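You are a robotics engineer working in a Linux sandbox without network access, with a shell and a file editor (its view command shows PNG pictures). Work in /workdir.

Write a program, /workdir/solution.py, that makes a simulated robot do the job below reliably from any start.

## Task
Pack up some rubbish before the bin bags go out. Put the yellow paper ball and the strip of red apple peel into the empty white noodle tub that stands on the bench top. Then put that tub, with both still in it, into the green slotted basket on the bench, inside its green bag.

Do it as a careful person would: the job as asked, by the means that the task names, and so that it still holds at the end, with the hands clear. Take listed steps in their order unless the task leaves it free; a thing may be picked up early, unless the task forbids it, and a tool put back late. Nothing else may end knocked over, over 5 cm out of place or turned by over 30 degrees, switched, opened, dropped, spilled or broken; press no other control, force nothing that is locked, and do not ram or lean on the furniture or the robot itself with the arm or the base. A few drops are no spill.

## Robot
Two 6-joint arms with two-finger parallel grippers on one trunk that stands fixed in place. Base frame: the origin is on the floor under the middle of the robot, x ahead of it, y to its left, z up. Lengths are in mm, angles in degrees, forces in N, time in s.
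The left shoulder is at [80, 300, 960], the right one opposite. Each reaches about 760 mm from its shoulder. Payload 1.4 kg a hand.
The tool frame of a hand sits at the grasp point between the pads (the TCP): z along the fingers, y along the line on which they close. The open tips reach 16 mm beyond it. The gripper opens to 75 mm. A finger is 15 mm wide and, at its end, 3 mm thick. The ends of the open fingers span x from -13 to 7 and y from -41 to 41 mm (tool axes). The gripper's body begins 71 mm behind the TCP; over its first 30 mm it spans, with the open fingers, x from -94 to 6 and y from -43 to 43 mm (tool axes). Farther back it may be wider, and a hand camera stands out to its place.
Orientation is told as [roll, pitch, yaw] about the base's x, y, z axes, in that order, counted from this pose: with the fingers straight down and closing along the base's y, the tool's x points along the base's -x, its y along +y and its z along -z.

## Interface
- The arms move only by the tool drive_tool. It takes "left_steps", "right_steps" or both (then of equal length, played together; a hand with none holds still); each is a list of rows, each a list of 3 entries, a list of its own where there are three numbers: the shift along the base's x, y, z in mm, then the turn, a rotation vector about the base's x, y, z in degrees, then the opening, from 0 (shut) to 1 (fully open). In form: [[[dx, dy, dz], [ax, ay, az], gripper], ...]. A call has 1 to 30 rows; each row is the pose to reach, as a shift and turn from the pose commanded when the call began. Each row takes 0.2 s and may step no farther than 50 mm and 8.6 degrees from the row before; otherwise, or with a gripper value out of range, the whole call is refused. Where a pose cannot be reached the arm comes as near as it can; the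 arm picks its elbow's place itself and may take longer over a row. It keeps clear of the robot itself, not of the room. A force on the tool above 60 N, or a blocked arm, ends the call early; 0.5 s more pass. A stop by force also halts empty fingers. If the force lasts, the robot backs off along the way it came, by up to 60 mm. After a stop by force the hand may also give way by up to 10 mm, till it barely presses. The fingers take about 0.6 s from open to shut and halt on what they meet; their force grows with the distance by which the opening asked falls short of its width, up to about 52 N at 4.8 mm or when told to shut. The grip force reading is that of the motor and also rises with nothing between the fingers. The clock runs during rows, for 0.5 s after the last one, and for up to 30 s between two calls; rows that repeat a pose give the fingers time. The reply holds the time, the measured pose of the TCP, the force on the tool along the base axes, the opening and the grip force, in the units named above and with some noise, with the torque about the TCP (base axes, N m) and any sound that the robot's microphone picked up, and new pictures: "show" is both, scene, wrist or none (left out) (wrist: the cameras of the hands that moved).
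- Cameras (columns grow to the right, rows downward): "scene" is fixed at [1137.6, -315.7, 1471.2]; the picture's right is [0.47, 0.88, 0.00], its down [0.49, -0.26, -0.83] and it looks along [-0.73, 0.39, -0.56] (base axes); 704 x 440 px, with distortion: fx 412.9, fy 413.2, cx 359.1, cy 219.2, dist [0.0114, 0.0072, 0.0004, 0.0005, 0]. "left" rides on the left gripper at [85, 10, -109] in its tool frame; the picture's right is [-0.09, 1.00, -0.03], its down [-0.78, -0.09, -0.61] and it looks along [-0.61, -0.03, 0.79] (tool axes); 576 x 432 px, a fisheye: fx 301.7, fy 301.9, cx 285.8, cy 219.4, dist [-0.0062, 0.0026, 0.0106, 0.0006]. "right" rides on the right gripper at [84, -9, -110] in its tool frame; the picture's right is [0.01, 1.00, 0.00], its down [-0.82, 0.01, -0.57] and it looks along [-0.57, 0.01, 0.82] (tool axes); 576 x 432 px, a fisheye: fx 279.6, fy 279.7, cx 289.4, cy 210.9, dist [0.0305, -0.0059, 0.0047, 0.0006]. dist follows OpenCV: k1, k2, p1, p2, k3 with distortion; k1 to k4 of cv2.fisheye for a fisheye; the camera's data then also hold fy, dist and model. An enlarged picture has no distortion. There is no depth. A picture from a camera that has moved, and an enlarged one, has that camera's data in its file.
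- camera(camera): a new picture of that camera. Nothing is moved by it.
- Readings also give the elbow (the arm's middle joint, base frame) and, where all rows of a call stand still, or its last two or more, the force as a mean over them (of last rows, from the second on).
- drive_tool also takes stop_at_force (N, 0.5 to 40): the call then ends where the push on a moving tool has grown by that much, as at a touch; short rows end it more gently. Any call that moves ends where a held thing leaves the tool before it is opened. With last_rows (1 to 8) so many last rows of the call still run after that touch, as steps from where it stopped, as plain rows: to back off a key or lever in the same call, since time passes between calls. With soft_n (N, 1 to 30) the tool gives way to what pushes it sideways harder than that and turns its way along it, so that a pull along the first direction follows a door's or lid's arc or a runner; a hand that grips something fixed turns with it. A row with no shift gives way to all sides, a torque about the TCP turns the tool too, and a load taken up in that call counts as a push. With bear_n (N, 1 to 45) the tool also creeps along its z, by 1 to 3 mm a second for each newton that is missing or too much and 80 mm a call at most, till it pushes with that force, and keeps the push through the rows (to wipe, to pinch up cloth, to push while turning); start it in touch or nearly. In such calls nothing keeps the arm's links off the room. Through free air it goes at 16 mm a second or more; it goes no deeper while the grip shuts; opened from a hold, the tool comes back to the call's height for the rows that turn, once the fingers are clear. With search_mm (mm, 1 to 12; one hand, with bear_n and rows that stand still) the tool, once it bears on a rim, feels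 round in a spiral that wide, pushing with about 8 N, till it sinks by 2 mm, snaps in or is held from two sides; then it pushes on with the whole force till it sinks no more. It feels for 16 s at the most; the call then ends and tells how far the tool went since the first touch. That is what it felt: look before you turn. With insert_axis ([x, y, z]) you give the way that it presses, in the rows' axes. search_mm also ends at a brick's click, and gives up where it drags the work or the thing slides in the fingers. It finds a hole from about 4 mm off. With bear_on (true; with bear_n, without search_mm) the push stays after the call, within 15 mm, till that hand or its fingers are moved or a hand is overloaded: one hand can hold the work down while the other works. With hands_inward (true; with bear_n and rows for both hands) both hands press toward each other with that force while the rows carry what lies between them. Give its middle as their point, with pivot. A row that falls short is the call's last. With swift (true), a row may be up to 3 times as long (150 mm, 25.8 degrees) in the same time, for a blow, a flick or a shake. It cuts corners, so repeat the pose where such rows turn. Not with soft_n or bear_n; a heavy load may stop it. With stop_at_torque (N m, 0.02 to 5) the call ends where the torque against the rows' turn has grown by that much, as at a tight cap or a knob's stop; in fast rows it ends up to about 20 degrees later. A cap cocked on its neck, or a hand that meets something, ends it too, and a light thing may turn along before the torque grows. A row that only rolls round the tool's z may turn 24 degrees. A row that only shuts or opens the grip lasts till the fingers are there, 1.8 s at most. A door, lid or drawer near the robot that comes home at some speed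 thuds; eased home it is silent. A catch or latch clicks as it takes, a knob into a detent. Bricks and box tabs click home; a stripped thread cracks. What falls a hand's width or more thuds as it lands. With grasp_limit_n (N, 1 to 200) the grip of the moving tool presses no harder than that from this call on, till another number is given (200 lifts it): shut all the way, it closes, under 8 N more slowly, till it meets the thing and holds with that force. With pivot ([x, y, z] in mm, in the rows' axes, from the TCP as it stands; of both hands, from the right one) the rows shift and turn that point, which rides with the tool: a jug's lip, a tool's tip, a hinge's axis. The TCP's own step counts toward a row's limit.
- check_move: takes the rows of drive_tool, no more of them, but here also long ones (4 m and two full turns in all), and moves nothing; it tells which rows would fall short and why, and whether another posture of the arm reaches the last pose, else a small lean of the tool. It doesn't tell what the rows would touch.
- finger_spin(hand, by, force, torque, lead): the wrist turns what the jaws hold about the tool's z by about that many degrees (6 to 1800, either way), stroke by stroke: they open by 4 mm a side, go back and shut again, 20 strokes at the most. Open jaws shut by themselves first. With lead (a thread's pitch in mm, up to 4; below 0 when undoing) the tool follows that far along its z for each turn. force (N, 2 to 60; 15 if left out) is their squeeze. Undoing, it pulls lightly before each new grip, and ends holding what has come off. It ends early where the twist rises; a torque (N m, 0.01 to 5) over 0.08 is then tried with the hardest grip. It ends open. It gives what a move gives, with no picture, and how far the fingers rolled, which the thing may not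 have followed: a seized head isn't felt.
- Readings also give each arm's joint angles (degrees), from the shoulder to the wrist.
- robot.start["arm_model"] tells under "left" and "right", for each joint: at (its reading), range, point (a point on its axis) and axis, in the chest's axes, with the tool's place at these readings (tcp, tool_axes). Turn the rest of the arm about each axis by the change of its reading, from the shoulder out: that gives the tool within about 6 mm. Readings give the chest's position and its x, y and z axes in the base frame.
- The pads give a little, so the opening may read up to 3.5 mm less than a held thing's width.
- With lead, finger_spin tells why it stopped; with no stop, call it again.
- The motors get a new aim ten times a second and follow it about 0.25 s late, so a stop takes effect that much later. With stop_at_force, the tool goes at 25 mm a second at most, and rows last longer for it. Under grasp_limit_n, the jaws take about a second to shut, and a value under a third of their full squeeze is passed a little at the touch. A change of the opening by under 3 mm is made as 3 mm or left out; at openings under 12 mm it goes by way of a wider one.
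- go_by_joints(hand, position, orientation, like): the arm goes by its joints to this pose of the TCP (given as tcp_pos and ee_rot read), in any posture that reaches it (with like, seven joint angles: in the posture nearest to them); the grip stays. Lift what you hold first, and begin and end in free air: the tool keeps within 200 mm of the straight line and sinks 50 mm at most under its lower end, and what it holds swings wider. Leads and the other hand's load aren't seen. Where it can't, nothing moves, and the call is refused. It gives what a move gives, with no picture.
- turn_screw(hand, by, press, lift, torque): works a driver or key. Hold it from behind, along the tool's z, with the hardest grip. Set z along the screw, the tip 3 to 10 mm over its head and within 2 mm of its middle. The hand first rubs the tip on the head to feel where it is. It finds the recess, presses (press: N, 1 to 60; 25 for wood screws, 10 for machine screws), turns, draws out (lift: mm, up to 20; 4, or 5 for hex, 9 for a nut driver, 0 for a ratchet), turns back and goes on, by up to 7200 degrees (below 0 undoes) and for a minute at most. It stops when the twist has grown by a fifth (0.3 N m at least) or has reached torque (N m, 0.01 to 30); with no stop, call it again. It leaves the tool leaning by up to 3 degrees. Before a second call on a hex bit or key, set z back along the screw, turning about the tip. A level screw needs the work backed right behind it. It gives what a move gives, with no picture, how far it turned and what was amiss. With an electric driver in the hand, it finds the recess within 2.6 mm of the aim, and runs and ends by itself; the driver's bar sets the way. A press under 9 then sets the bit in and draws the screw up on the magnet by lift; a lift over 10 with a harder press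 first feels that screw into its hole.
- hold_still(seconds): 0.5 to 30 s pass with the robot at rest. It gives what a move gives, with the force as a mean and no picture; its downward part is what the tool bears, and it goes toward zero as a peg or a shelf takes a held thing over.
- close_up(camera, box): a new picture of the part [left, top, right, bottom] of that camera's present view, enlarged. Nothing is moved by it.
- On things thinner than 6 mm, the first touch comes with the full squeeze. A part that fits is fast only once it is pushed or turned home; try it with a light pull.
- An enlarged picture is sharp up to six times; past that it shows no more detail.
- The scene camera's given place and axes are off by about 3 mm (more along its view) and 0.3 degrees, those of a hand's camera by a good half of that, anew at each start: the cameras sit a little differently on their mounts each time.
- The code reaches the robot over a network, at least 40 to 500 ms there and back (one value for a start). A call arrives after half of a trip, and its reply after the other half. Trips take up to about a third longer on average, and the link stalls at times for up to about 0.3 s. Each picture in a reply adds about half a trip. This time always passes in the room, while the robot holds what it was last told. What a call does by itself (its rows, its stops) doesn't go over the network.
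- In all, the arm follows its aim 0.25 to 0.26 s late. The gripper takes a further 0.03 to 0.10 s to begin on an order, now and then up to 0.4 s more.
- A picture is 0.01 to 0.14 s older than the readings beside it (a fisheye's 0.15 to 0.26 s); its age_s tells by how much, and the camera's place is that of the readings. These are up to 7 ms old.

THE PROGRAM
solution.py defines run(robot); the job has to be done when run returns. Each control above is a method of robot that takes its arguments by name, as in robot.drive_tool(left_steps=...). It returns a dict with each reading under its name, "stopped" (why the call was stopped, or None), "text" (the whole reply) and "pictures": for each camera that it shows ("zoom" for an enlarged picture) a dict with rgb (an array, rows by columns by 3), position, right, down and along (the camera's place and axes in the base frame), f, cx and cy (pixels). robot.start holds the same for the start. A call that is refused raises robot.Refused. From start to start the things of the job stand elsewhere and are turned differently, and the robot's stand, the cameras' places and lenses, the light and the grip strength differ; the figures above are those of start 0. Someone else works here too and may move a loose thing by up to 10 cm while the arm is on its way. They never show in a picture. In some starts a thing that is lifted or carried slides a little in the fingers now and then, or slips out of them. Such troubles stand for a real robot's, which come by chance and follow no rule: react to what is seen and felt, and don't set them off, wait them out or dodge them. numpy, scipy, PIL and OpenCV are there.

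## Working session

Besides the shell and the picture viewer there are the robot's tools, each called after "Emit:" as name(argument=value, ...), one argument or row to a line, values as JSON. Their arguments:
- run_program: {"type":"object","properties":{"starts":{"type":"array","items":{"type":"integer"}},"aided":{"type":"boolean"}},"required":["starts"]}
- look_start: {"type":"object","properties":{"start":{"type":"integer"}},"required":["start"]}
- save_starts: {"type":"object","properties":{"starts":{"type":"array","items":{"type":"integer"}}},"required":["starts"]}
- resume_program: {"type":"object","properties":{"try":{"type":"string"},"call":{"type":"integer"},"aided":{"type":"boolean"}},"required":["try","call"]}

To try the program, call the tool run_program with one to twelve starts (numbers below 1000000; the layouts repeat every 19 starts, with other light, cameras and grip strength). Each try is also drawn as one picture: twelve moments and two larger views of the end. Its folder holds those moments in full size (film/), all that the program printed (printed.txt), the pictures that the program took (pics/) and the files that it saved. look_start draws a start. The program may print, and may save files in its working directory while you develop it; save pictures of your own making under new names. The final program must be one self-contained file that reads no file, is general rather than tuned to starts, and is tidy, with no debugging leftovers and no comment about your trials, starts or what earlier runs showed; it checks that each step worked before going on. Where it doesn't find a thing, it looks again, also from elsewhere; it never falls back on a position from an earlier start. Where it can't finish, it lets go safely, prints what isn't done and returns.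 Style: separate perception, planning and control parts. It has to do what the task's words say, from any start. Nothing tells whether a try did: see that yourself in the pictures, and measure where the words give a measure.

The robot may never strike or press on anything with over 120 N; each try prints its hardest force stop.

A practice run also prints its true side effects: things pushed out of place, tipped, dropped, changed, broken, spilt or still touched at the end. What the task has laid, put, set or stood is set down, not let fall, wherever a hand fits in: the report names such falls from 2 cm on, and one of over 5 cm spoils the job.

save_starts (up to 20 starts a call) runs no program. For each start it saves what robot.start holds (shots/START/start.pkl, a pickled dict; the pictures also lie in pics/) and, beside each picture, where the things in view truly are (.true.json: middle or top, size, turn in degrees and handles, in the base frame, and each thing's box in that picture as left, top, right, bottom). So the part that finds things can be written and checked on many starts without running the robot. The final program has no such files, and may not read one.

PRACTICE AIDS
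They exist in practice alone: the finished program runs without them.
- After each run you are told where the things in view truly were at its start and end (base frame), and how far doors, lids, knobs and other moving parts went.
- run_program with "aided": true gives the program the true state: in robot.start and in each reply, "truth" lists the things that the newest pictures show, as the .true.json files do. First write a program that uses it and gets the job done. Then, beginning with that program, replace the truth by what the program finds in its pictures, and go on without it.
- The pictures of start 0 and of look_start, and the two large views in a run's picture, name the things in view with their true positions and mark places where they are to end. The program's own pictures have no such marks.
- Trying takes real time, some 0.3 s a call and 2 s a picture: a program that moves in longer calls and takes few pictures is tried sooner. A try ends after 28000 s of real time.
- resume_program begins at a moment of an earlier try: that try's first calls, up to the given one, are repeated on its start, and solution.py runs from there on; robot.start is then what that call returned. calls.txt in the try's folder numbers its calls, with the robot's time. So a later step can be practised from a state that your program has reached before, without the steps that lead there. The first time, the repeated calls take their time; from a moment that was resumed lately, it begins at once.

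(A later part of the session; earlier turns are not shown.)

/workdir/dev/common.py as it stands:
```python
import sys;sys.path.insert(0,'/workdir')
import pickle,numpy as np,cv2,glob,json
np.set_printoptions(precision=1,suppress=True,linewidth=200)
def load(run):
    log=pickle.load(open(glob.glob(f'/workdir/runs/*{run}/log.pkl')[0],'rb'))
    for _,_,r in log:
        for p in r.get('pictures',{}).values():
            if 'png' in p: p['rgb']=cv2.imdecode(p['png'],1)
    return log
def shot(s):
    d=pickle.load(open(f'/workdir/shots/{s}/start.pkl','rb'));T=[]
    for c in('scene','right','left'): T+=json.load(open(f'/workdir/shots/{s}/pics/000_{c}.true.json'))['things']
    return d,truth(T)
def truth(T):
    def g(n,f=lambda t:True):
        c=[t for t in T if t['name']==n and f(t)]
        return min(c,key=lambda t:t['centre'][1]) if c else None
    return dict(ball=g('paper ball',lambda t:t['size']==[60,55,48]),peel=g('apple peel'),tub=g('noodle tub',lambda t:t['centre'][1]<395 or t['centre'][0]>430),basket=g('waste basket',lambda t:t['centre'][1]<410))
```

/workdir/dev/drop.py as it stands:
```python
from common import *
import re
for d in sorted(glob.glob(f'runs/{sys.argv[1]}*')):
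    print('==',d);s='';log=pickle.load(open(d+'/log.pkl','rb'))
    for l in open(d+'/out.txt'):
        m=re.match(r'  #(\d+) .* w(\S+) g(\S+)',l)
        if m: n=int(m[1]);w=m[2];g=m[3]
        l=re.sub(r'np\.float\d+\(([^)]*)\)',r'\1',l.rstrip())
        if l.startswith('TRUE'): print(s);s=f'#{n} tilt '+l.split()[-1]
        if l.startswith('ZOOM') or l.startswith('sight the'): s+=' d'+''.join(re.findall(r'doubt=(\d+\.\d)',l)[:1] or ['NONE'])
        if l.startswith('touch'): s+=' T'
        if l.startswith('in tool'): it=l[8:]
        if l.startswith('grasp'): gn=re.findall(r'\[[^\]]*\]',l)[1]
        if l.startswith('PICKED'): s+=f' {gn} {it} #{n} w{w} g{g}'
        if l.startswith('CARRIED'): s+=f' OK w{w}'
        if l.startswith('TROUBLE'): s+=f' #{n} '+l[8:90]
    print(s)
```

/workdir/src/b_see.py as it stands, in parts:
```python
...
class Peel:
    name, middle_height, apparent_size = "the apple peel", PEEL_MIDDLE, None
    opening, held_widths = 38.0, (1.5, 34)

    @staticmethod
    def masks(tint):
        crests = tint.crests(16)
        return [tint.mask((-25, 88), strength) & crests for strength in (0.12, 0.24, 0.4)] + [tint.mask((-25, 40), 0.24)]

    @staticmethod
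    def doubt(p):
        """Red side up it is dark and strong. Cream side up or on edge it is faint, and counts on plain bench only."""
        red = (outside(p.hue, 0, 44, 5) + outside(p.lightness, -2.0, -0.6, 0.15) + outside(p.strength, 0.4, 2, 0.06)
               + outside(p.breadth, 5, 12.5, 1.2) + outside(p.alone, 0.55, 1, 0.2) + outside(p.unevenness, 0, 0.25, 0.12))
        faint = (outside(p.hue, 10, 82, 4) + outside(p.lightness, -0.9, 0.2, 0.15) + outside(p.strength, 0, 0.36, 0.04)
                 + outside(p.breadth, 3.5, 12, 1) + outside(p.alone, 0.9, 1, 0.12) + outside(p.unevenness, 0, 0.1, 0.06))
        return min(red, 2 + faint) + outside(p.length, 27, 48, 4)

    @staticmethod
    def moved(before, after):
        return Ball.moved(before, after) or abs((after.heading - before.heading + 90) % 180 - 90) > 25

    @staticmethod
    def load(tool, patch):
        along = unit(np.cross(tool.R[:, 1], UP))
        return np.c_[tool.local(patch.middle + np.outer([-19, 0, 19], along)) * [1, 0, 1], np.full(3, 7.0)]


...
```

Emit:
run_program(
  starts=[73,81,83],
  aided=true,
)

```text
start 73: the program ran to its end; ended at 339 s after 237 calls; force stops 0; side effects: none; picture: runs/013_start73/film.png
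truly, at the start (base frame, mm): paper ball middle [644.0, -186.0, 776.0], turned 74.0 degrees; noodle tub middle [466.0, -79.0, 795.0], turned 40.0 degrees; apple peel middle [517.0, -205.0, 757.0], turned -115.0 degrees; waste basket middle [512.0, 257.0, 857.0], turned 40.0 degrees; black bin's bag middle [343.0, 502.0, 898.0]; black waste bin middle [340.0, 506.0, 872.0], turned 40.0 degrees; green basket's bag middle [510.0, 258.0, 891.0]; black bin's bag drawstring middle [344.0, 504.0, 921.0]; green basket's bag drawstring middle [513.0, 266.0, 893.0]; noodle tub middle [342.0, 498.0, 801.0], turned 80.0 degrees; greasy napkin middle [342.0, 497.0, 792.0], turned 165.0 degrees; waste basket middle [625.0, 510.0, 857.0], turned 40.0 degrees; paper ball middle [718.0, -80.0, 776.0], turned -27.0 degrees; outer folded bag strip middle [654.0, 90.0, 764.0], its own corners [[535.0, 67.0, 752.0], [612.0, -24.0, 752.0], [694.0, 45.0, 753.0], [616.0, 136.0, 753.0]], 37% lying open; bin bag roll middle [670.0, 103.0, 771.0], turned -50.0 degrees; inner folded bag strip middle [670.0, 103.0, 768.0], its own corners [[617.0, 137.0, 753.0], [694.0, 45.0, 753.0], [711.0, 59.0, 753.0], [633.0, 150.0, 753.0]], 15% lying open
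truly, at the end (base frame, mm): paper ball middle [644.0, -186.0, 776.0], turned 74.0 degrees; noodle tub middle [466.0, -79.0, 795.0], turned 40.0 degrees; apple peel middle [612.0, -293.0, 756.0], turned -24.0 degrees; waste basket middle [512.0, 257.0, 857.0], turned 40.0 degrees; paper ball middle [718.0, -80.0, 776.0], turned -27.0 degrees; black bin's bag drawstring middle [344.0, 504.0, 921.0]; black bin's bag middle [343.0, 502.0, 898.0]; green basket's bag drawstring middle [513.0, 267.0, 892.0]; green basket's bag middle [510.0, 258.0, 891.0]; black waste bin middle [340.0, 506.0, 872.0], turned 40.0 degrees; paper ball middle [926.0, -309.0, 773.0], turned 20.0 degrees; orange peel middle [783.0, 3.0, 759.0], turned 63.0 degrees; outer folded bag strip middle [654.0, 90.0, 764.0], its own corners [[535.0, 67.0, 752.0], [612.0, -24.0, 752.0], [694.0, 45.0, 753.0], [616.0, 136.0, 753.0]], 37% lying open; noodle tub middle [342.0, 498.0, 801.0], turned 80.0 degrees; greasy napkin middle [342.0, 497.0, 792.0], turned 165.0 degrees; bin bag roll middle [670.0, 103.0, 771.0], turned -50.0 degrees

start 81: the program ran to its end; ended at 248 s after 178 calls; force stops 1, the hardest at 60 N; side effects: none; picture: runs/013_start81/film.png
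truly, at the start (base frame, mm): paper ball middle [574.0, -15.0, 789.0], turned 139.0 degrees; noodle tub middle [403.0, 118.0, 807.0], turned -176.0 degrees; apple peel middle [469.0, 5.0, 770.0], turned -69.0 degrees; waste basket middle [510.0, 340.0, 870.0], turned 42.0 degrees; green basket's bag middle [509.0, 341.0, 903.0]; green basket's bag drawstring middle [511.0, 350.0, 904.0]; black bin's bag middle [334.0, 580.0, 910.0]; black waste bin middle [332.0, 584.0, 885.0], turned 42.0 degrees; black bin's bag drawstring middle [335.0, 583.0, 934.0]; outer folded bag strip middle [658.0, 177.0, 777.0], its own corners [[539.0, 151.0, 765.0], [619.0, 62.0, 765.0], [698.0, 133.0, 765.0], [618.0, 222.0, 765.0]], 37% lying open; bin bag roll middle [673.0, 190.0, 784.0], turned -48.0 degrees; inner folded bag strip middle [672.0, 190.0, 781.0], its own corners [[619.0, 223.0, 765.0], [699.0, 134.0, 765.0], [715.0, 148.0, 766.0], [635.0, 237.0, 766.0]], 15% lying open; waste basket middle [617.0, 596.0, 870.0], turned 42.0 degrees
truly, at the end (base frame, mm): paper ball middle [574.0, -15.0, 789.0], turned 139.0 degrees; noodle tub middle [403.0, 118.0, 807.0], turned -176.0 degrees; apple peel middle [607.0, 102.0, 770.0], turned 29.0 degrees; waste basket middle [510.0, 340.0, 870.0], turned 42.0 degrees; outer folded bag strip middle [658.0, 177.0, 777.0], its own corners [[539.0, 151.0, 765.0], [619.0, 62.0, 765.0], [698.0, 133.0, 765.0], [618.0, 222.0, 765.0]], 37% lying open; bin bag roll middle [673.0, 190.0, 784.0], turned -48.0 degrees; inner folded bag strip middle [672.0, 190.0, 781.0], its own corners [[619.0, 223.0, 765.0], [699.0, 134.0, 765.0], [715.0, 148.0, 766.0], [635.0, 237.0, 766.0]], 15% lying open; paper ball middle [726.0, 9.0, 787.0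], turned -26.0 degrees; orange peel middle [774.0, 106.0, 771.0], turned 46.0 degrees; green basket's bag middle [509.0, 341.0, 903.0]; green basket's bag drawstring middle [510.0, 350.0, 904.0]; black bin's bag drawstring middle [335.0, 583.0, 934.0]; paper cup middle [885.0, 194.0, 825.0], turned 43.0 degrees; sponge middle [794.0, 320.0, 781.0]; black bin's bag middle [334.0, 580.0, 910.0]; black waste bin middle [332.0, 584.0, 885.0], turned 42.0 degrees

start 83: the program ran to its end; ended at 442 s after 274 calls; force stops 0; side effects: the hand isn't clear of peel; picture: runs/013_start83/film.png
truly, at the start (base frame, mm): paper ball middle [639.0, -25.0, 775.0], turned 34.0 degrees; noodle tub middle [484.0, -17.0, 794.0], turned 58.0 degrees; apple peel middle [598.0, -210.0, 757.0], turned -144.0 degrees; waste basket middle [528.0, 300.0, 857.0], turned 49.0 degrees; black bin's bag middle [322.0, 514.0, 897.0]; black waste bin middle [319.0, 518.0, 871.0], turned 49.0 degrees; green basket's bag middle [526.0, 300.0, 890.0]; black bin's bag drawstring middle [322.0, 517.0, 920.0]; green basket's bag drawstring middle [527.0, 309.0, 893.0]; waste basket middle [599.0, 568.0, 857.0], turned 49.0 degrees; outer folded bag strip middle [696.0, 158.0, 763.0], its own corners [[581.0, 116.0, 752.0], [673.0, 38.0, 752.0], [742.0, 119.0, 752.0], [651.0, 197.0, 752.0]], 37% lying open; bin bag roll middle [709.0, 173.0, 770.0], turned -41.0 degrees; inner folded bag strip middle [709.0, 173.0, 768.0], its own corners [[651.0, 198.0, 752.0], [743.0, 120.0, 752.0], [757.0, 136.0, 753.0], [665.0, 214.0, 753.0]], 15% lying open
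truly, at the end (base frame, mm): paper ball middle [639.0, -25.0, 775.0], turned 34.0 degrees; noodle tub middle [484.0, -17.0, 794.0], turned 58.0 degrees; apple peel middle [601.0, -208.0, 757.0], turned -138.0 degrees; waste basket middle [528.0, 300.0, 857.0], turned 49.0 degrees; paper ball middle [786.0, 0.0, 774.0], turned -18.0 degrees; black bin's bag drawstring middle [322.0, 517.0, 920.0]; black bin's bag middle [322.0, 514.0, 897.0]; green basket's bag drawstring middle [527.0, 309.0, 893.0]; green basket's bag middle [526.0, 300.0, 890.0]; black waste bin middle [319.0, 518.0, 871.0], turned 49.0 degrees; outer folded bag strip middle [696.0, 158.0, 763.0], its own corners [[581.0, 116.0, 752.0], [673.0, 38.0, 752.0], [742.0, 119.0, 752.0], [651.0, 197.0, 752.0]], 37% lying open; orange peel middle [823.0, 108.0, 758.0], turned 96.0 degrees; bin bag roll middle [709.0, 173.0, 770.0], turned -41.0 degrees; inner folded bag strip middle [709.0, 173.0, 768.0], its own corners [[651.0, 198.0, 752.0], [743.0, 120.0, 752.0], [757.0, 136.0, 753.0], [665.0, 214.0, 753.0]], 15% lying open; paper ball middle [1028.0, -192.0, 773.0], turned 29.0 degrees
```

```bash
cd /workdir && python dev/drop.py 013 | sed -e 's/ d[0-2]\.[0-9]//g; s/the right arm was stopped: stopped//; s/(right hand): the held thing//; s/the apple peel//; s/  */ /g; s/\.[0-9]//g' | sort -k3,3
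```

```text
== runs/013_start73
== runs/013_start81
== runs/013_start83
#3 tilt 0/f10x0 T T [-108 3 1] [1 2 9] #19 w10 g11 OK w10
#3 tilt 0/f10x0 T T [-118 -0 -0] [1 1 9] #19 w13 g7 OK w9
#3 tilt 0/f10x0 T T [23 16. -1] [ 2 0 10] #19 w10 g13 OK w10
#70 tilt 166/f10x0 T T d8 [ 0 11. -0. ] [-1 -0 10] #81 w10 g8 OK w10
#55 tilt 166/f5x12 T T d6 #67 in row 4 left the 
#140 tilt 167/f10x0 T T d9 [29 27 -3] [ 2 1 11] #151 w12 g12 OK w12
#100 tilt 167/f10x12 T T d10 #112 in row 6 left the 
#38 tilt 167/f10x12 T T d13 [ 3 5 -0. ] [-0 0 9] #50 w10 g12 OK w10
#24 tilt 167/f5x0 T T d14 #35 in row 4 left the 
#86 tilt 167/f5x0 T T d11 #97 in row 4 left the 
#161 tilt 168/f10x0 dNONE #163 isn't where it was
#151 tilt 168/f10x12 dNONE #153 isn't where it was
#171 tilt 168/f10x12 dNONE #173 isn't where it was
#145 tilt 168/f5x0 d24 dNONE #149 isn't where it was
#165 tilt 168/f5x0 d21 dNONE #169 isn't where it was
#155 tilt 168/f5x12 d15 dNONE #159 isn't where it was
#175 tilt 168/f5x12 dNONE #177 isn't where it was
#204 tilt 45/f10x0 T T [34 5 -0. ] [-0. -0 9] #215 w11 g11 OK w11
#74 tilt 45/f10x0 d7 T T [50 6 -0] [-0 -1 9] #85 w11 g9 OK w11
#172 tilt 45/f10x12 d4 T T [-6 24 0] [ 3 -3 9] #184 w9 g28 OK w9
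#236 tilt 45/f10x12 d7 T T [-14 29. 1] [ 3 -4 10] #248 w10 g10 OK w10
#220 tilt 45/f5x0 T T [-46 20 4] [ 0 -3. 12] #231 w7 g23 OK w7
#189 tilt 45/f5x12 T T #201 isn't in the fingers
#253 tilt 45/f5x12 T T d4 T T d3 [14 18 -1. ] [ 2 0 10] #270 w8 g7 OK w8
#129 tilt 47/f10x0 T T [24 11 1] [-3 -0 11] #140 w8 g17 #142 in row 9 left the 
#100 tilt 47/f10x12 T T #112 in row 2 (right hand): the force on the tool pa
#38 tilt 47/f10x12 T T [20 14 1] [-3 0 11] #50 w3 g6 OK w3
#24 tilt 47/f5x0 T T #35 isn't in the fingers
#86 tilt 47/f5x0 d4 T T #97 isn't in the fingers
#115 tilt 47/f5x12 T T d3 #126 isn't in the fingers
#106 tilt 54/f10x12 T T [ 0 21 -0] [ 4 -0 9] #118 w7 g35 OK w7
#40 tilt 54/f10x12 T T [15 21 -1] [4 0 9] #52 w8 g18 OK w8
#156 tilt 54/f5x0 T T [ 9 21. -0] [ 4 -0 9] #167 w7 g8 OK w7
#24 tilt 54/f5x0 T T [-36 14 1] [ 0 -0 11. ] #35 w9 g17 OK w9
#90 tilt 54/f5x0 T T [81 8 -6] [ 0 -2 12] #101 w9 g19 OK w9
#123 tilt 54/f5x12 T T [20 17 -1] [ 2 0 10] #135 w9 g5 OK w9
#57 tilt 54/f5x12 T T [-24 22 1] [ 2 -2 10] #69 w8 g22 OK w8
#70 tilt 55/f10x0 T T d8 [12 12 -0] [-2 -1 10] #81 w7 g13 OK w7
#55 tilt 55/f5x12 T T d8 #67 isn't in the fingers
#130 tilt 56/f10x0 T T #141 in row 4 left the 
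#182 tilt 56/f10x0 T T #193 in row 4 left the 
#155 tilt 56/f10x12 T T #166 in row 2 left the 
#210 tilt 56/f10x12 T T #222 in row 4 left the 
#144 tilt 56/f5x0 T T #154 in row 2 left the 
#196 tilt 56/f5x0 T T #207 in row 3 left the 
#115 tilt 56/f5x12 T T #127 in row 4 left the 
#167 tilt 56/f5x12 T T #179 in row 4 left the 
#225 tilt 56/f5x12 T T #237 in row 4 left the 
```

```bash
cd /workdir; wc -l src/*.py; cat src/a_head.py src/b_see.py
```

```text
  139 src/a_head.py
  510 src/b_see.py
  435 src/c_plan.py
  131 src/d_arm.py
   65 src/e_aided.py
  446 src/e_task.py
   34 src/x_drop.py
   27 src/x_log.py
 1787 total
"""Put the yellow paper ball and the apple peel into the noodle tub, then the tub into the green basket.

Lengths are in mm and angles in degrees, in the robot's base frame unless a name says otherwise.
"""
from dataclasses import dataclass, replace

import cv2
import numpy as np
from scipy import ndimage
from scipy.spatial.transform import Rotation


@dataclass(frozen=True)
class Vessel:
    """An open, truncated cone."""
    foot: float
    rim: float
    height: float

    def radius_at(self, z):
        return self.foot + (self.rim - self.foot) * np.clip(z / self.height, 0, 1)


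TUB = Vessel(foot=51.5, rim=61.2, height=85.0)
BASKET = Vessel(foot=72.0, rim=103.5, height=210.0)
BASKET_INSIDE = Vessel(foot=68.0, rim=94.0, height=210.0)
BASKET_WITH_BAG = Vessel(foot=85.0, rim=128.0, height=232.0)
BALL_RADIUS = 28.0
BALL_MIDDLE = 24.0
PEEL_MIDDLE = 7.0
UP = np.array([0.0, 0.0, 1.0])


def unit(v):
    return v / np.linalg.norm(v, axis=-1, keepdims=True)


def turn(axes, *angles):
    """Rotation matrices from fixed-axis Euler angles, which may be arrays."""
    total = np.eye(3)
    for axis, angle in zip(axes, angles):
        cross = np.cross(np.eye(3), np.eye(3)["xyz".index(axis)])
        angle = np.radians(angle)[..., None, None]
        total = (np.eye(3) + np.sin(angle) * cross + (1 - np.cos(angle)) * (cross @ cross)) @ total
    return total


def turn_by(vector):
    return Rotation.from_rotvec(np.array(vector, float), degrees=True).as_matrix()


def turn_between(start, end):
    """Rotation vector, in base axes, that takes one orientation to the other."""
    return Rotation.from_matrix(end @ np.swapaxes(start, -1, -2)).as_rotvec(degrees=True)


def levelling(axis):
    """The least rotation that sets an axis upright."""
    normal = np.cross(axis, UP)
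    size = np.linalg.norm(normal)
    return turn_by(normal * np.degrees(np.arctan2(size, axis[2])) / max(size, 1e-9))


def ring(radius, z, count):
    angle = np.linspace(0, 2 * np.pi, count, endpoint=False)
    return np.c_[radius * np.cos(angle), radius * np.sin(angle), np.full(count, float(z))]


TUB_POINTS = np.vstack([ring(TUB.foot, 0, 16), ring(TUB.rim, TUB.height, 16)])


def strung(corners, step=14.0):
    """Points along a polyline."""
    corners = np.array(corners, float)
    parts = [np.linspace(a, b, int(np.linalg.norm(b - a) / step) + 1, endpoint=False)
             for a, b in zip(corners, corners[1:])]
    return np.vstack(parts + [corners[-1:]])


def excess(value):
    return np.maximum(value, 0.0)


def best_of(cost, bounds, rounds, crowd=150):
    """Minimise by differential evolution. The cost takes a row for each variable and a column for each candidate."""
    random = np.random.default_rng(0)
    low, high = np.array(bounds, float).T
    x = random.uniform(low, high, (crowd, len(low)))
    x[0] = (low + high) / 2
    value = cost(x.T)
    for done in np.arange(rounds) / rounds:
        leaders = x[random.choice(np.argsort(value)[:max(3, int(crowd * 0.5 * (1 - done) ** 2))], crowd)]
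        stride = random.uniform(0.4, 0.9, (crowd, 1))
        trial = x + stride * (leaders - x + x[random.permutation(crowd)] - x[random.permutation(crowd)])
        trial = np.clip(np.where(random.random(x.shape) < 0.9, trial, x), low, high)
        tried = cost(trial.T)
        better = tried < value
        x[better], value[better] = trial[better], tried[better]
    return x[value.argmin()], value.min()


def around(centre, span):
    return list(zip(np.subtract(centre, span), np.add(centre, span)))


def grid(centre, span, step):
    """Points on a level square about the centre."""
    ticks = np.arange(-span, span + step / 2, step)
    return centre + np.array([(x, y, 0.0) for x in ticks for y in ticks])


@dataclass
class Pose:
    """A frame, or a stack of frames: origin p, and axes as the columns of R."""
    p: np.ndarray
    R: np.ndarray

    def place(self, points):
        """Points of this frame, given as rows, in the outer frame."""
        return self.p[..., None, :] + np.asarray(points, float) @ np.swapaxes(self.R, -1, -2)

    def point(self, point):
        return self.p + self.R @ np.asarray(point, float)

    def local(self, points):
        return (points - self.p) @ self.R

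    def times(self, other):
        return Pose(self.point(other.p), self.R @ other.R)

    def inverse(self):
        return Pose(-self.p @ self.R, self.R.T)

    def shifted(self, shift):
        return Pose(self.p + shift, self.R)

    def toward(self, other, part):
        return Pose(self.p + part * (other.p - self.p), turn_by(part * turn_between(self.R, other.R)) @ self.R)


# ---------------------------------------------------------------------------------------------
# Perception
# ---------------------------------------------------------------------------------------------

class View:
    """One picture with its camera's geometry."""

    def __init__(self, picture):
        self.rgb = np.asarray(picture["rgb"])
        self.pose = Pose(np.array(picture["position"], float),
                         np.column_stack([picture["right"], picture["down"], picture["along"]]).astype(float))
        self.focal = np.array([picture["f"], picture.get("fy", picture["f"])], float)
        self.centre = np.array([picture["cx"], picture["cy"]], float)
        self.fisheye = picture.get("model") == "fisheye"
        self.dist = np.array(picture.get("dist", np.zeros(5)), float)
        self.size = np.array(self.rgb.shape[1::-1])

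    def project(self, points):
        d = self.pose.local(np.asarray(points, float))
        if self.fisheye:
            off = np.maximum(np.hypot(d[..., :1], d[..., 1:2]), 1e-9)
            angle = np.arctan2(off, d[..., 2:])
            square = np.minimum(angle, 1.3) ** 2
            flat = d[..., :2] / off * angle * (1 + square * np.polyval(self.dist[3::-1], square))
        else:
            flat = d[..., :2] / np.maximum(d[..., 2:], 1e-3)
            k1, k2, p1, p2, k3 = self.dist
            square = np.minimum((flat ** 2).sum(-1, keepdims=True), 2.0)
            skew = 2 * np.clip(flat @ [p2, p1], -0.1, 0.1)[..., None]
            flat = flat * (np.polyval([k3, k2, k1, 1], square) + skew) + square * [p2, p1]
        return flat * self.focal + self.centre

    def rays(self, pixels):
        flat = (np.asarray(pixels, float) - self.centre) / self.focal
        if self.fisheye:
            seen = np.maximum(np.linalg.norm(flat, axis=-1, keepdims=True), 1e-9)
            angle = seen
            for _ in range(6):
                angle = seen / (1 + angle ** 2 * np.polyval(self.dist[3::-1], angle ** 2))
            d = np.concatenate([flat / seen * np.sin(angle), np.cos(angle)], -1)
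        else:
            plain = cv2.undistortPoints(flat.reshape(-1, 1, 2), np.eye(3), self.dist).reshape(flat.shape)
            d = np.concatenate([plain, np.ones_like(plain[..., :1])], -1)
        return unit(d @ self.pose.R.T)

    def at_height(self, pixels, z):
        """Where the pixels' rays meet a level plane; far away for rays that miss it."""
        rays = self.rays(pixels)
        return self.pose.p + rays * (z - self.pose.p[2]) / np.minimum(rays[..., 2:], -1e-3)

    def shows(self, pixels, margin=2):
        return ((pixels >= margin) & (pixels <= self.size - 1 - margin)).all(-1)

    def pixels_per_mm(self, point):
        d = self.pose.local(point)
        return self.focal[0] / (np.linalg.norm(d) if self.fisheye else max(d[2], 1.0))

    def sample(self, layer, pixels):
        """The layer's values at the pixels; zero outside the picture."""
        column, row = np.moveaxis(np.rint(np.clip(pixels, 0, self.size - 1)).astype(int), -1, 0)
        return layer[row, column] * self.shows(pixels)

    def log_colour(self, blur):
        return np.log(cv2.GaussianBlur(self.rgb.astype(np.float32), (0, 0), blur) + 4)


class Tint:
    """Hue, colour strength and lightness against the bench's own colour, which takes out the camera's cast.

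    Red has a hue of about 15 degrees, orange 55, yellow 85 and the bag's green 115.
    """

    def __init__(self, view, on_bench, span=130):
        colour, self.scale = view.log_colour(0.8), view.pixels_per_mm(on_bench)
        pixels = view.project(grid(on_bench, span, span / 20))
        column, row = np.rint(pixels[view.shows(pixels)]).astype(int).T
        near = colour[row, column] if len(row) > 50 else colour[::8, ::8].reshape(-1, 3)
        plain = np.ptp(near, axis=1) <= max(0.36, np.percentile(np.ptp(near, axis=1), 15))
        near = near[plain]
        colour -= np.median(near[near[:, 1] >= np.percentile(near[:, 1], 85) - 0.35], axis=0)
        self.chroma = (colour[..., 0] - colour[..., 1]) + 1j * (colour[..., 1] - colour[..., 2])
        self.hue, self.strength, self.lightness = np.angle(self.chroma, deg=True), abs(self.chroma), colour[..., 1]

    def mask(self, hues, strength):
        return (self.hue > hues[0]) & (self.hue < hues[1]) & (self.strength > strength)

    def crests(self, width):
        """Pixels with a good part of the strongest colour about them: this keeps blur from widening a thing."""
        return self.strength > 0.35 * cv2.dilate(self.strength, np.ones((int(width * self.scale) | 1,) * 2))


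class Edges:
    """Edge directions as doubled-angle complex numbers, so that only edges along an outline add up."""

    def __init__(self, view, grain):
        self.view = view
        colour = view.log_colour(grain)
        grey = colour.mean(-1)
        layers = (grey, 1.2 * (colour[..., 0] - grey), 1.2 * (colour[..., 2] - grey))
        slopes = [(cv2.Sobel(a, cv2.CV_32F, 1, 0) + 1j * cv2.Sobel(a, cv2.CV_32F, 0, 1)) * grain / 8 for a in layers]
        self.field = sum(s * s for s in slopes) / (sum(abs(s) ** 2 for s in slopes) + 0.022 ** 2)

    def spread(self, pixels):
        """The field, widened so that an outline that is some pixels off still scores."""
        def blurred(sigma):
            return cv2.GaussianBlur(self.field.real, (0, 0), sigma) + 1j * cv2.GaussianBlur(self.field.imag, (0, 0), sigma)

        return blurred(pixels) - 0.6 * blurred(3 * pixels + 2)

    def score(self, layer, points, tangents):
        pixels = self.view.project(points)
        along = (self.view.project(points + tangents) - pixels) @ [1, 1j]
        return -(self.view.sample(layer, pixels) * np.conj(along / (abs(along) + 1e-9)) ** 2).real


RIM_POINTS, FOOT_POINTS = 44, 12


def outline(vessel, feet, axes, eye, side_heights):
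    """Points and tangents of what a vessel shows to an eye: its rim, its two flanks and the front of its foot.

    From straight above only the rim shows; the other tangents are then zero.
    """
    to_eye = eye - feet
    rise = (to_eye * axes).sum(-1, keepdims=True)
    front = to_eye - rise * axes
    distance = np.linalg.norm(front, axis=-1, keepdims=True) + 1e-6
    front, flare = front / distance, (vessel.rim - vessel.foot) / vessel.height
    front, across, axes = front[:, None], np.cross(axes, front)[:, None], np.broadcast_to(axes, feet.shape)[:, None]
    flank = np.arccos(np.clip((vessel.foot + flare * rise) / distance, -1, 1))
    heights = np.r_[np.full(RIM_POINTS, vessel.height), np.zeros(FOOT_POINTS), side_heights, side_heights]
    angles = np.hstack([np.linspace(-np.pi, np.pi, RIM_POINTS, endpoint=False) + 0 * flank,
                        np.linspace(-0.9, 0.9, FOOT_POINTS) * flank,
                        np.repeat([-1, 1], len(side_heights)) * flank])[..., None]
    outward = np.cos(angles) * front + np.sin(angles) * across
    points = feet[:, None] + outward * vessel.radius_at(heights)[:, None] + axes * heights[:, None]
    tangents = np.cos(angles) * across - np.sin(angles) * front
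    flanks = slice(RIM_POINTS + FOOT_POINTS, None)
    tangents[:, flanks] = axes + flare * outward[:, flanks]
    tangents[flank[:, 0] < 0.4, RIM_POINTS:] = 0
    return points, tangents


@dataclass
class SeenTub:
    foot: np.ndarray
    axis: np.ndarray
    share: float

    @property
    def sure(self):
        return self.share > 0.5

    def foot_on(self, bench, view):
        """The foot's place if the tub stands on a bench of known height."""
        return view.at_height(view.project(self.foot + 60 * self.axis), bench + 60) - 60 * UP


class TubFinder:
    """Fits the tub's outline to a picture's edges. A fit counts if enough of that outline is seen."""

    def __init__(self, view, near):
        self.view, scale = view, view.pixels_per_mm(near + TUB.height * UP)
        self.edges = Edges(view, max(0.8, 0.7 * scale))
        self.rough, self.middling, self.fine = (self.edges.spread(max(0.5, mm * scale)) for mm in (2.5, 1.2, 0.4))

    def outline(self, feet, axes):
        return outline(TUB, feet, axes, self.view.pose.p, np.linspace(10, 80, 7))

    def scores(self, layer, feet, axes):
        return self.edges.score(layer, *self.outline(feet, axes))

    def polish(self, foot, axis, slack):
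        """Refine a rough place. The tub's known size gives its distance; slack bounds its lean."""
        rim = foot + axis * TUB.height
        sight, sideways = rim - self.view.pose.p, unit(np.cross(axis, [1, 0.1, 0]))
        across = unit(np.cross(sight, sideways + axis))
        shifts = np.array([10 * across, 10 * unit(np.cross(sight, across)), 0.04 * sight + 5 * unit(sight)])
        leans = np.radians(slack) * np.array([sideways, np.cross(axis, sideways)])

        def placed(x):
            axes = unit(axis + x[3:].T @ leans)
            return rim + x[:3].T @ shifts - axes * TUB.height, axes

        x = np.zeros(5)
        for layer, span in ((self.middling, 1), (self.fine, 0.3)):
            x, value = best_of(lambda x: -self.scores(layer, *placed(x)).mean(-1), around(x, span), 25, 60)
        foot, axis = placed(x)
        points, tangents = self.outline(foot[None], axis[None])
        seen = self.edges.score(self.edges.field, points, tangents) > 0.25
        return value, SeenTub(foot, axis, seen.sum() / tangents.any(-1).sum())

    def best_among(self, feet, axes, slack):
        axes = np.broadcast_to(axes, feet.shape)
        rims, fits = feet + axes * TUB.height, []
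        rating = np.concatenate([self.scores(self.rough, feet[i:i + 3000], axes[i:i + 3000]).mean(-1)
                                 for i in range(0, len(feet), 3000)])
        for _ in range(3):
            best = rating.argmax()
            fits.append(self.polish(feet[best], axes[best], slack))
            rating[np.linalg.norm(rims - rims[best], axis=1) + np.linalg.norm(feet - feet[best], axis=1) < 30] = -1
        return min(fits, key=lambda fit: fit[0])[1]

    def standing(self, near, span, slack=0.0):
        heights = (-14, 0, 14) if slack else (0,)
        return self.best_among(np.vstack([grid(near + dz * UP, span, 4) for dz in heights]), UP, slack)

    def held(self, tool, tub_in_tool):
        """The tub in the fingers, where it may have swung or slid."""
        swings = np.meshgrid(np.arange(-8, 9, 4), np.arange(-40, 41, 4), np.arange(-15, 16, 3))
        R = tool.R @ turn("xyz", *swings).reshape(-1, 3, 3)
        slides = (-8, -2, 4, 10, 16)
        feet = np.vstack([tool.point([0, 0, slide]) + R @ tub_in_tool.p for slide in slides])
        return self.best_among(feet, np.tile(R @ tub_in_tool.R[:, 2], (len(slides), 1)), 5)


def find_tub(view, near):
    """Roughly the foot of the tub that stands on the bench about a place; None if there is none."""
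    seen = TubFinder(view, near).standing(near, 180, 4)
    return seen.foot_on(near[2], view) if seen.share > 0.65 and abs(seen.foot[2] - near[2]) < 50 else None


BAG_SHAPE = np.vstack([ring(radius, z, 32) for z, radius in ((105, 88), (135, 104), (165, 114), (195, 116), (218, 106))])


def find_bag(view, near, span):
    """Roughly the foot of the basket, from the silhouette of its bright green bag; None if there is none."""
    scale = view.pixels_per_mm(near + 150 * UP)
    green = closed(Tint(view, near, 220).mask((100, 125), 0.42), 9 * scale)
    green = cv2.GaussianBlur(green.astype(np.float32), (0, 0), 3 * scale)
    feet = grid(near, span, 12)
    filled = view.sample(green, view.project(feet[:, None] + BAG_SHAPE[::3])).mean(-1)
    if filled.max() < 0.5:
        return None
    foot = feet[filled.argmax()]
    for reach in (48, 9):
        hull = cv2.convexHull(view.project(foot + BAG_SHAPE).astype(np.float32), returnPoints=False).ravel()
        border = strung(BAG_SHAPE[np.r_[hull, hull[0]]], 10)
        outward = unit(border - 165 * UP) * 7
        feet = grid(foot, reach, reach / 12)[:, None]
        contrast = (view.sample(green, view.project(feet + border - outward))
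                    - view.sample(green, view.project(feet + border + outward)))
        foot = feet[contrast.mean(-1).argmax(), 0]
    return foot


def fit_basket(view, rough):
    """The basket's foot from its own edges: the flanks, the foot, and the rim that shows through the bag."""
    scale = view.pixels_per_mm(rough + 150 * UP)
    edges = Edges(view, max(0.8, 0.7 * scale))
    layer, feet, heights = edges.spread(max(0.6, 1.0 * scale)), grid(rough, 20, 1), np.linspace(12, 80, 8)
    outer = edges.score(layer, *outline(Vessel(69, BASKET.rim, 206), feet, UP, view.pose.p, heights))
    inner = edges.score(layer, *outline(Vessel(69, BASKET_INSIDE.rim, 208), feet, UP, view.pose.p, heights))
    rating = np.c_[outer, inner[:, :RIM_POINTS]].mean(-1) - 1e-4 * ((feet - rough) ** 2).sum(-1)
    return feet[rating.argmax()]


def disc(pixels):
    return cv2.getStructuringElement(cv2.MORPH_ELLIPSE, (int(pixels) | 1,) * 2)


def closed(mask, pixels):
    return cv2.morphologyEx(mask.astype(np.uint8), cv2.MORPH_CLOSE, disc(pixels))


def opened(mask, pixels):
    return cv2.morphologyEx(mask.astype(np.uint8), cv2.MORPH_OPEN, disc(pixels))


@dataclass
class Patch:
    """A coloured patch of a picture, taken as a thing at a known height."""
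    eye: np.ndarray
    middle: np.ndarray
    heading: float
    length: float
    breadth: float
    hue: float
    strength: float
    lightness: float
    alone: float
    unevenness: float
    doubt: float = 0.0

    @property
    def ray(self):
        return unit(self.middle - self.eye)

    def misses(self, point):
        return np.linalg.norm(np.cross(self.ray, point - self.eye))


def patches(view, tint, mask, near, span):
    """The mask's patches within the span about a place, at that place's height."""
    scale = view.pixels_per_mm(near)
    labels, _ = ndimage.label(ndimage.binary_fill_holes(closed(mask, 4 * scale)))
    bare = (tint.strength < 0.14) & (tint.lightness > -0.8)
    for number, box in enumerate(ndimage.find_objects(labels), 1):
        pixels = np.argwhere(labels[box] == number)[:, ::-1] + [box[1].start, box[0].start]
        if len(pixels) < max(8, 25 * scale ** 2):
            continue
        middle = view.at_height(pixels.mean(0), near[2])
        if np.linalg.norm(middle - near) > span:
            continue
        facing = view.rays(pixels) * np.linalg.norm(middle - view.pose.p)
        breadth, length = 4 * np.sqrt(excess(np.linalg.eigvalsh(np.cov(facing.T))[1:]))
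        along = np.linalg.eigh(np.cov(view.at_height(pixels, near[2])[:, :2].T))[1][:, 1]
        column, row = pixels[mask[pixels[:, 1], pixels[:, 0]]].T
        chroma = tint.chroma[row, column].mean()
        heading = np.degrees(np.arctan2(along[1], along[0]))
        close_by = view.project(middle + (ring(1, 0, 40) * [length / 2 + 12, breadth / 2 + 12, 0]) @ turn("z", heading).T)
        yield Patch(view.pose.p, middle, heading, length, breadth,
                    np.angle(chroma, deg=True), abs(chroma), np.median(tint.lightness[row, column]),
                    view.sample(bare, view.project(middle + ring(48, 0, 24))).mean(),
                    view.sample(tint.lightness, close_by).std())


def outside(value, low, high, unit_size):
    return (max(low - value, value - high, 0.0) / unit_size) ** 2


class Ball:
    name, middle_height, apparent_size = "the yellow paper ball", BALL_MIDDLE, 49.5
    opening, held_widths = 75.0, (22, 68)

    @staticmethod
    def masks(tint):
        return [tint.mask((64, 104), 0.2), tint.mask((72, 98), 0.28)]

    @staticmethod
    def doubt(p):
        return (outside(p.hue, 76, 95, 3) + outside(p.strength, 0.3, 0.75, 0.08) + outside(p.length, 48, 62, 6)
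                + outside(p.breadth, 42, 56, 7) + outside(p.alone, 0.6, 1, 0.3))

    @staticmethod
    def moved(before, after):
        return np.linalg.norm(after.middle - before.middle) > 35

    @staticmethod
    def load(tool, patch):
        """Spheres, in the tool frame, that stand for it once the fingers have closed on it."""
        return np.r_[tool.local(patch.middle) * [1, 0, 1], BALL_RADIUS][None]


class Peel:
    name, middle_height, apparent_size = "the apple peel", PEEL_MIDDLE, None
    opening, held_widths = 38.0, (1.5, 34)

    @staticmethod
    def masks(tint):
        crests = tint.crests(16)
        return [tint.mask((-25, 88), strength) & crests for strength in (0.12, 0.24, 0.4)] + [tint.mask((-25, 40), 0.24)]

    @staticmethod
    def doubt(p):
        """Red side up it is dark and strong. Cream side up or on edge it is faint, and counts on plain bench only."""
        red = (outside(p.hue, 0, 44, 5) + outside(p.lightness, -2.0, -0.6, 0.15) + outside(p.strength, 0.4, 2, 0.06)
               + outside(p.breadth, 5, 12.5, 1.2) + outside(p.alone, 0.55, 1, 0.2) + outside(p.unevenness, 0, 0.25, 0.12))
        faint = (outside(p.hue, 10, 82, 4) + outside(p.lightness, -0.9, 0.2, 0.15) + outside(p.strength, 0, 0.36, 0.04)
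                 + outside(p.breadth, 3.5, 12, 1) + outside(p.alone, 0.9, 1, 0.12) + outside(p.unevenness, 0, 0.1, 0.06))
        return min(red, 2 + faint) + outside(p.length, 27, 48, 4)

    @staticmethod
    def moved(before, after):
        return Ball.moved(before, after) or abs((after.heading - before.heading + 90) % 180 - 90) > 25

    @staticmethod
    def load(tool, patch):
        along = unit(np.cross(tool.R[:, 1], UP))
        return np.c_[tool.local(patch.middle + np.outer([-19, 0, 19], along)) * [1, 0, 1], np.full(3, 7.0)]


class TubWall:
    name, held_widths = "the tub", (1.0, 14)


LITTER = (Ball, Peel)


def find_litter(view, kind, near, span, most_doubt=9.0):
    """Patches that may be this piece of litter, the likeliest first.

    The later, stricter masks count only where the earlier ones ran together with something larger.
    """
    tint, found = Tint(view, near - kind.middle_height * UP), []
    for mask in kind.masks(tint):
        found += [patch for patch in patches(view, tint, mask, near, span)
                  if patch.length < 80 and all(other.misses(patch.middle) > 25 for other in found)]
    for patch in found:
        patch.doubt = kind.doubt(patch) + (np.linalg.norm(patch.middle - near) / span) ** 2
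    return sorted((patch for patch in found if patch.doubt < most_doubt), key=lambda patch: patch.doubt)


def triangulate(kind, sightings, height, height_error):
    """The place that agrees best with a hand's lines of sight, the litter's apparent size and its expected height."""
    rows, values = [UP / height_error], [height / height_error]
    for patch in sightings:
        distance = np.linalg.norm(patch.middle - patch.eye)
        across = (np.eye(3) - np.outer(patch.ray, patch.ray)) / (1.5 + 0.04 * excess(distance - 130))
        rows, values = rows + list(across), values + list(across @ patch.eye)
        if kind.apparent_size:
            distance *= kind.apparent_size / np.sqrt(patch.length * patch.breadth)
            rows, values = rows + [patch.ray / 9], values + [(patch.ray @ patch.eye + distance) / 9]
    return np.linalg.lstsq(np.array(rows), np.array(values), rcond=None)[0]


def litter_in_tub(view, foot):
    """What shows within the standing tub's rim, and where. The peel is redder than the ball, or lies clear of it."""
    scale, tint = view.pixels_per_mm(foot), Tint(view, foot)
    rim = np.rint(view.project(foot + ring(TUB.rim - 4, TUB.height, 24))).astype(np.int32)
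    coloured = tint.mask((-30, 106), 0.2) & (cv2.fillPoly(np.zeros(tint.hue.shape, np.uint8), [rim], 1) > 0)
    ball = opened(closed(coloured & (tint.hue > 60), 3 * scale), 30 * scale) > 0
    hue, strength = (np.median(tint.hue[ball]), np.median(tint.strength[ball])) if ball.any() else (85, 0.45)
    redder = opened(coloured & (tint.hue < hue - 18), 3)
    flesh = coloured & (tint.hue < hue) & (tint.strength > 0.6 * strength)
    apart = opened(flesh & (cv2.dilate(ball.astype(np.uint8), disc(12 * scale)) == 0), 4 * scale)
    found = {}
    for kind, mask in ((Ball, ball), (Peel, redder | apart)):
        if mask.sum() > 30 * scale ** 2:
            found[kind] = view.at_height(np.argwhere(mask).mean(0)[::-1], foot[2] + 4 + kind.middle_height)
    print("areas", ball.sum() / scale ** 2, redder.sum() / scale ** 2, apart.sum() / scale ** 2)  # DEBUG
    return found


class BareBench:
    """A map of how far each place lies from anything that isn't bare bench top."""
    STEP, SPAN = 4.0, 400.0

    def __init__(self, view, tub_foot):
        count = int(2 * self.SPAN / self.STEP) + 1
        points = grid(tub_foot, self.SPAN, self.STEP).reshape(count, count, 3)
        self.corner, pixels, tint = points[0, 0], view.project(points), Tint(view, tub_foot)
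        layers = [cv2.remap(np.ascontiguousarray(layer, np.float32), pixels.astype(np.float32), None, cv2.INTER_LINEAR)
                  for layer in (tint.chroma.real, tint.chroma.imag, tint.lightness)]
        red, yellow, light = (cv2.GaussianBlur(layer, (0, 0), 1.2) for layer in layers)
        slope = np.sqrt(sum(np.hypot(*np.gradient(layer)) ** 2 for layer in (2 * red, 2 * yellow, light)))
        bare = (np.hypot(red, yellow) < 0.055) & (abs(light) < 0.6) & (slope < 0.035) & view.shows(pixels)
        labels, _ = ndimage.label(ndimage.binary_opening(ndimage.median_filter(bare, 3), iterations=3))
        beside = labels[np.linalg.norm(points - tub_foot, axis=-1) < 130]
        bare = labels == 1 + np.bincount(beside, minlength=2)[1:].argmax()
        shadow = view.at_height(view.project(tub_foot + TUB_POINTS * [1.45, 1.45, 1.1]), tub_foot[2])
        own = cv2.convexHull(np.rint((shadow - self.corner)[:, 1::-1] / self.STEP).astype(np.int32))
        self.distance = ndimage.distance_transform_edt(cv2.fillPoly(bare.astype(np.uint8), [own], 1)) * self.STEP

    def room(self, points):
        return ndimage.map_coordinates(self.distance, (points - self.corner)[:, :2].T / self.STEP, order=0)


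class Overview:
    """Finds things with the fixed camera. Its methods give None where they find nothing."""
    WORK_MIDDLE, WORK_SPAN = np.array([540.0, 20.0, 760.0]), 420

    def __init__(self, robot):
        self.robot, self.view = robot, View(robot.start["pictures"]["scene"])
        self.bench, self.heights = self.WORK_MIDDLE[2], []

    @property
    def middle(self):
        return np.r_[self.WORK_MIDDLE[:2], self.bench]

    def look(self):
        self.view = View(self.robot.camera(camera="scene")["pictures"]["scene"])

    def close_up(self, point, radius):
        half = np.minimum(radius * self.view.pixels_per_mm(point) / self.view.size[1], 0.5) * self.view.size
        centre = np.clip(self.view.project(point), half, self.view.size - half)
        box = np.rint(np.r_[centre - half, centre + half]).astype(int).tolist()
        return View(self.robot.close_up(camera="scene", box=box)["pictures"]["zoom"])

    def tub(self):
        rough = TubFinder(self.view, self.middle).standing(self.middle, 320).foot_on(self.bench, self.view)
        view = self.close_up(rough + TUB.height / 2 * UP, 90)
        seen = TubFinder(view, rough).standing(rough, 28)
        if not seen.sure or abs(seen.foot[2] - self.bench) > 40:
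            return None
        if not self.heights:
            self.note_bench(seen.foot[2])
        return seen.foot_on(self.bench, view)

    def held_tub(self, expected):
        """The tub in mid-air, near an expected pose."""
        view = self.close_up(expected.point(TUB.height / 2 * UP), 100)
        feet = np.vstack([grid(expected.p + dz * UP, 36, 4) for dz in (-18, 0, 18)])
        seen = TubFinder(view, expected.p).best_among(feet, expected.R[:, 2], 7)
        return seen if seen.sure else None

    def note_bench(self, height):
        self.heights.append(height)
        self.bench = np.mean(self.heights)

    def basket(self):
        rough = find_bag(self.view, self.middle, self.WORK_SPAN)
        return None if rough is None else self.basket_near(rough)

    def basket_near(self, place):
        view = self.close_up(place + 120 * UP, 190)
        bag = find_bag(view, np.r_[place[:2], self.bench], 120)
        return None if bag is None else (bag + fit_basket(view, bag)) / 2

    def litter(self, kind, allowed):
        """The likeliest allowed patch in close-ups of what looks like the litter or, failing that, of the whole bench."""
        middle, found = self.middle + kind.middle_height * UP, []
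        likely = list(filter(allowed, find_litter(self.view, kind, middle, self.WORK_SPAN + 80, 16)))
        tiles = [middle + [x, y, 0] for x in (-110, 110) for y in (-320, -100, 120)]
        for place, radius, span in [(patch.middle, 85, 50) for patch in likely[:3]] + [(tile, 130, 250) for tile in tiles]:
            found += filter(allowed, find_litter(self.close_up(place, radius), kind, place, span, 7))
            if any(patch.doubt < 3 for patch in found):
                break
        return min(found, key=lambda patch: patch.doubt, default=None)
```

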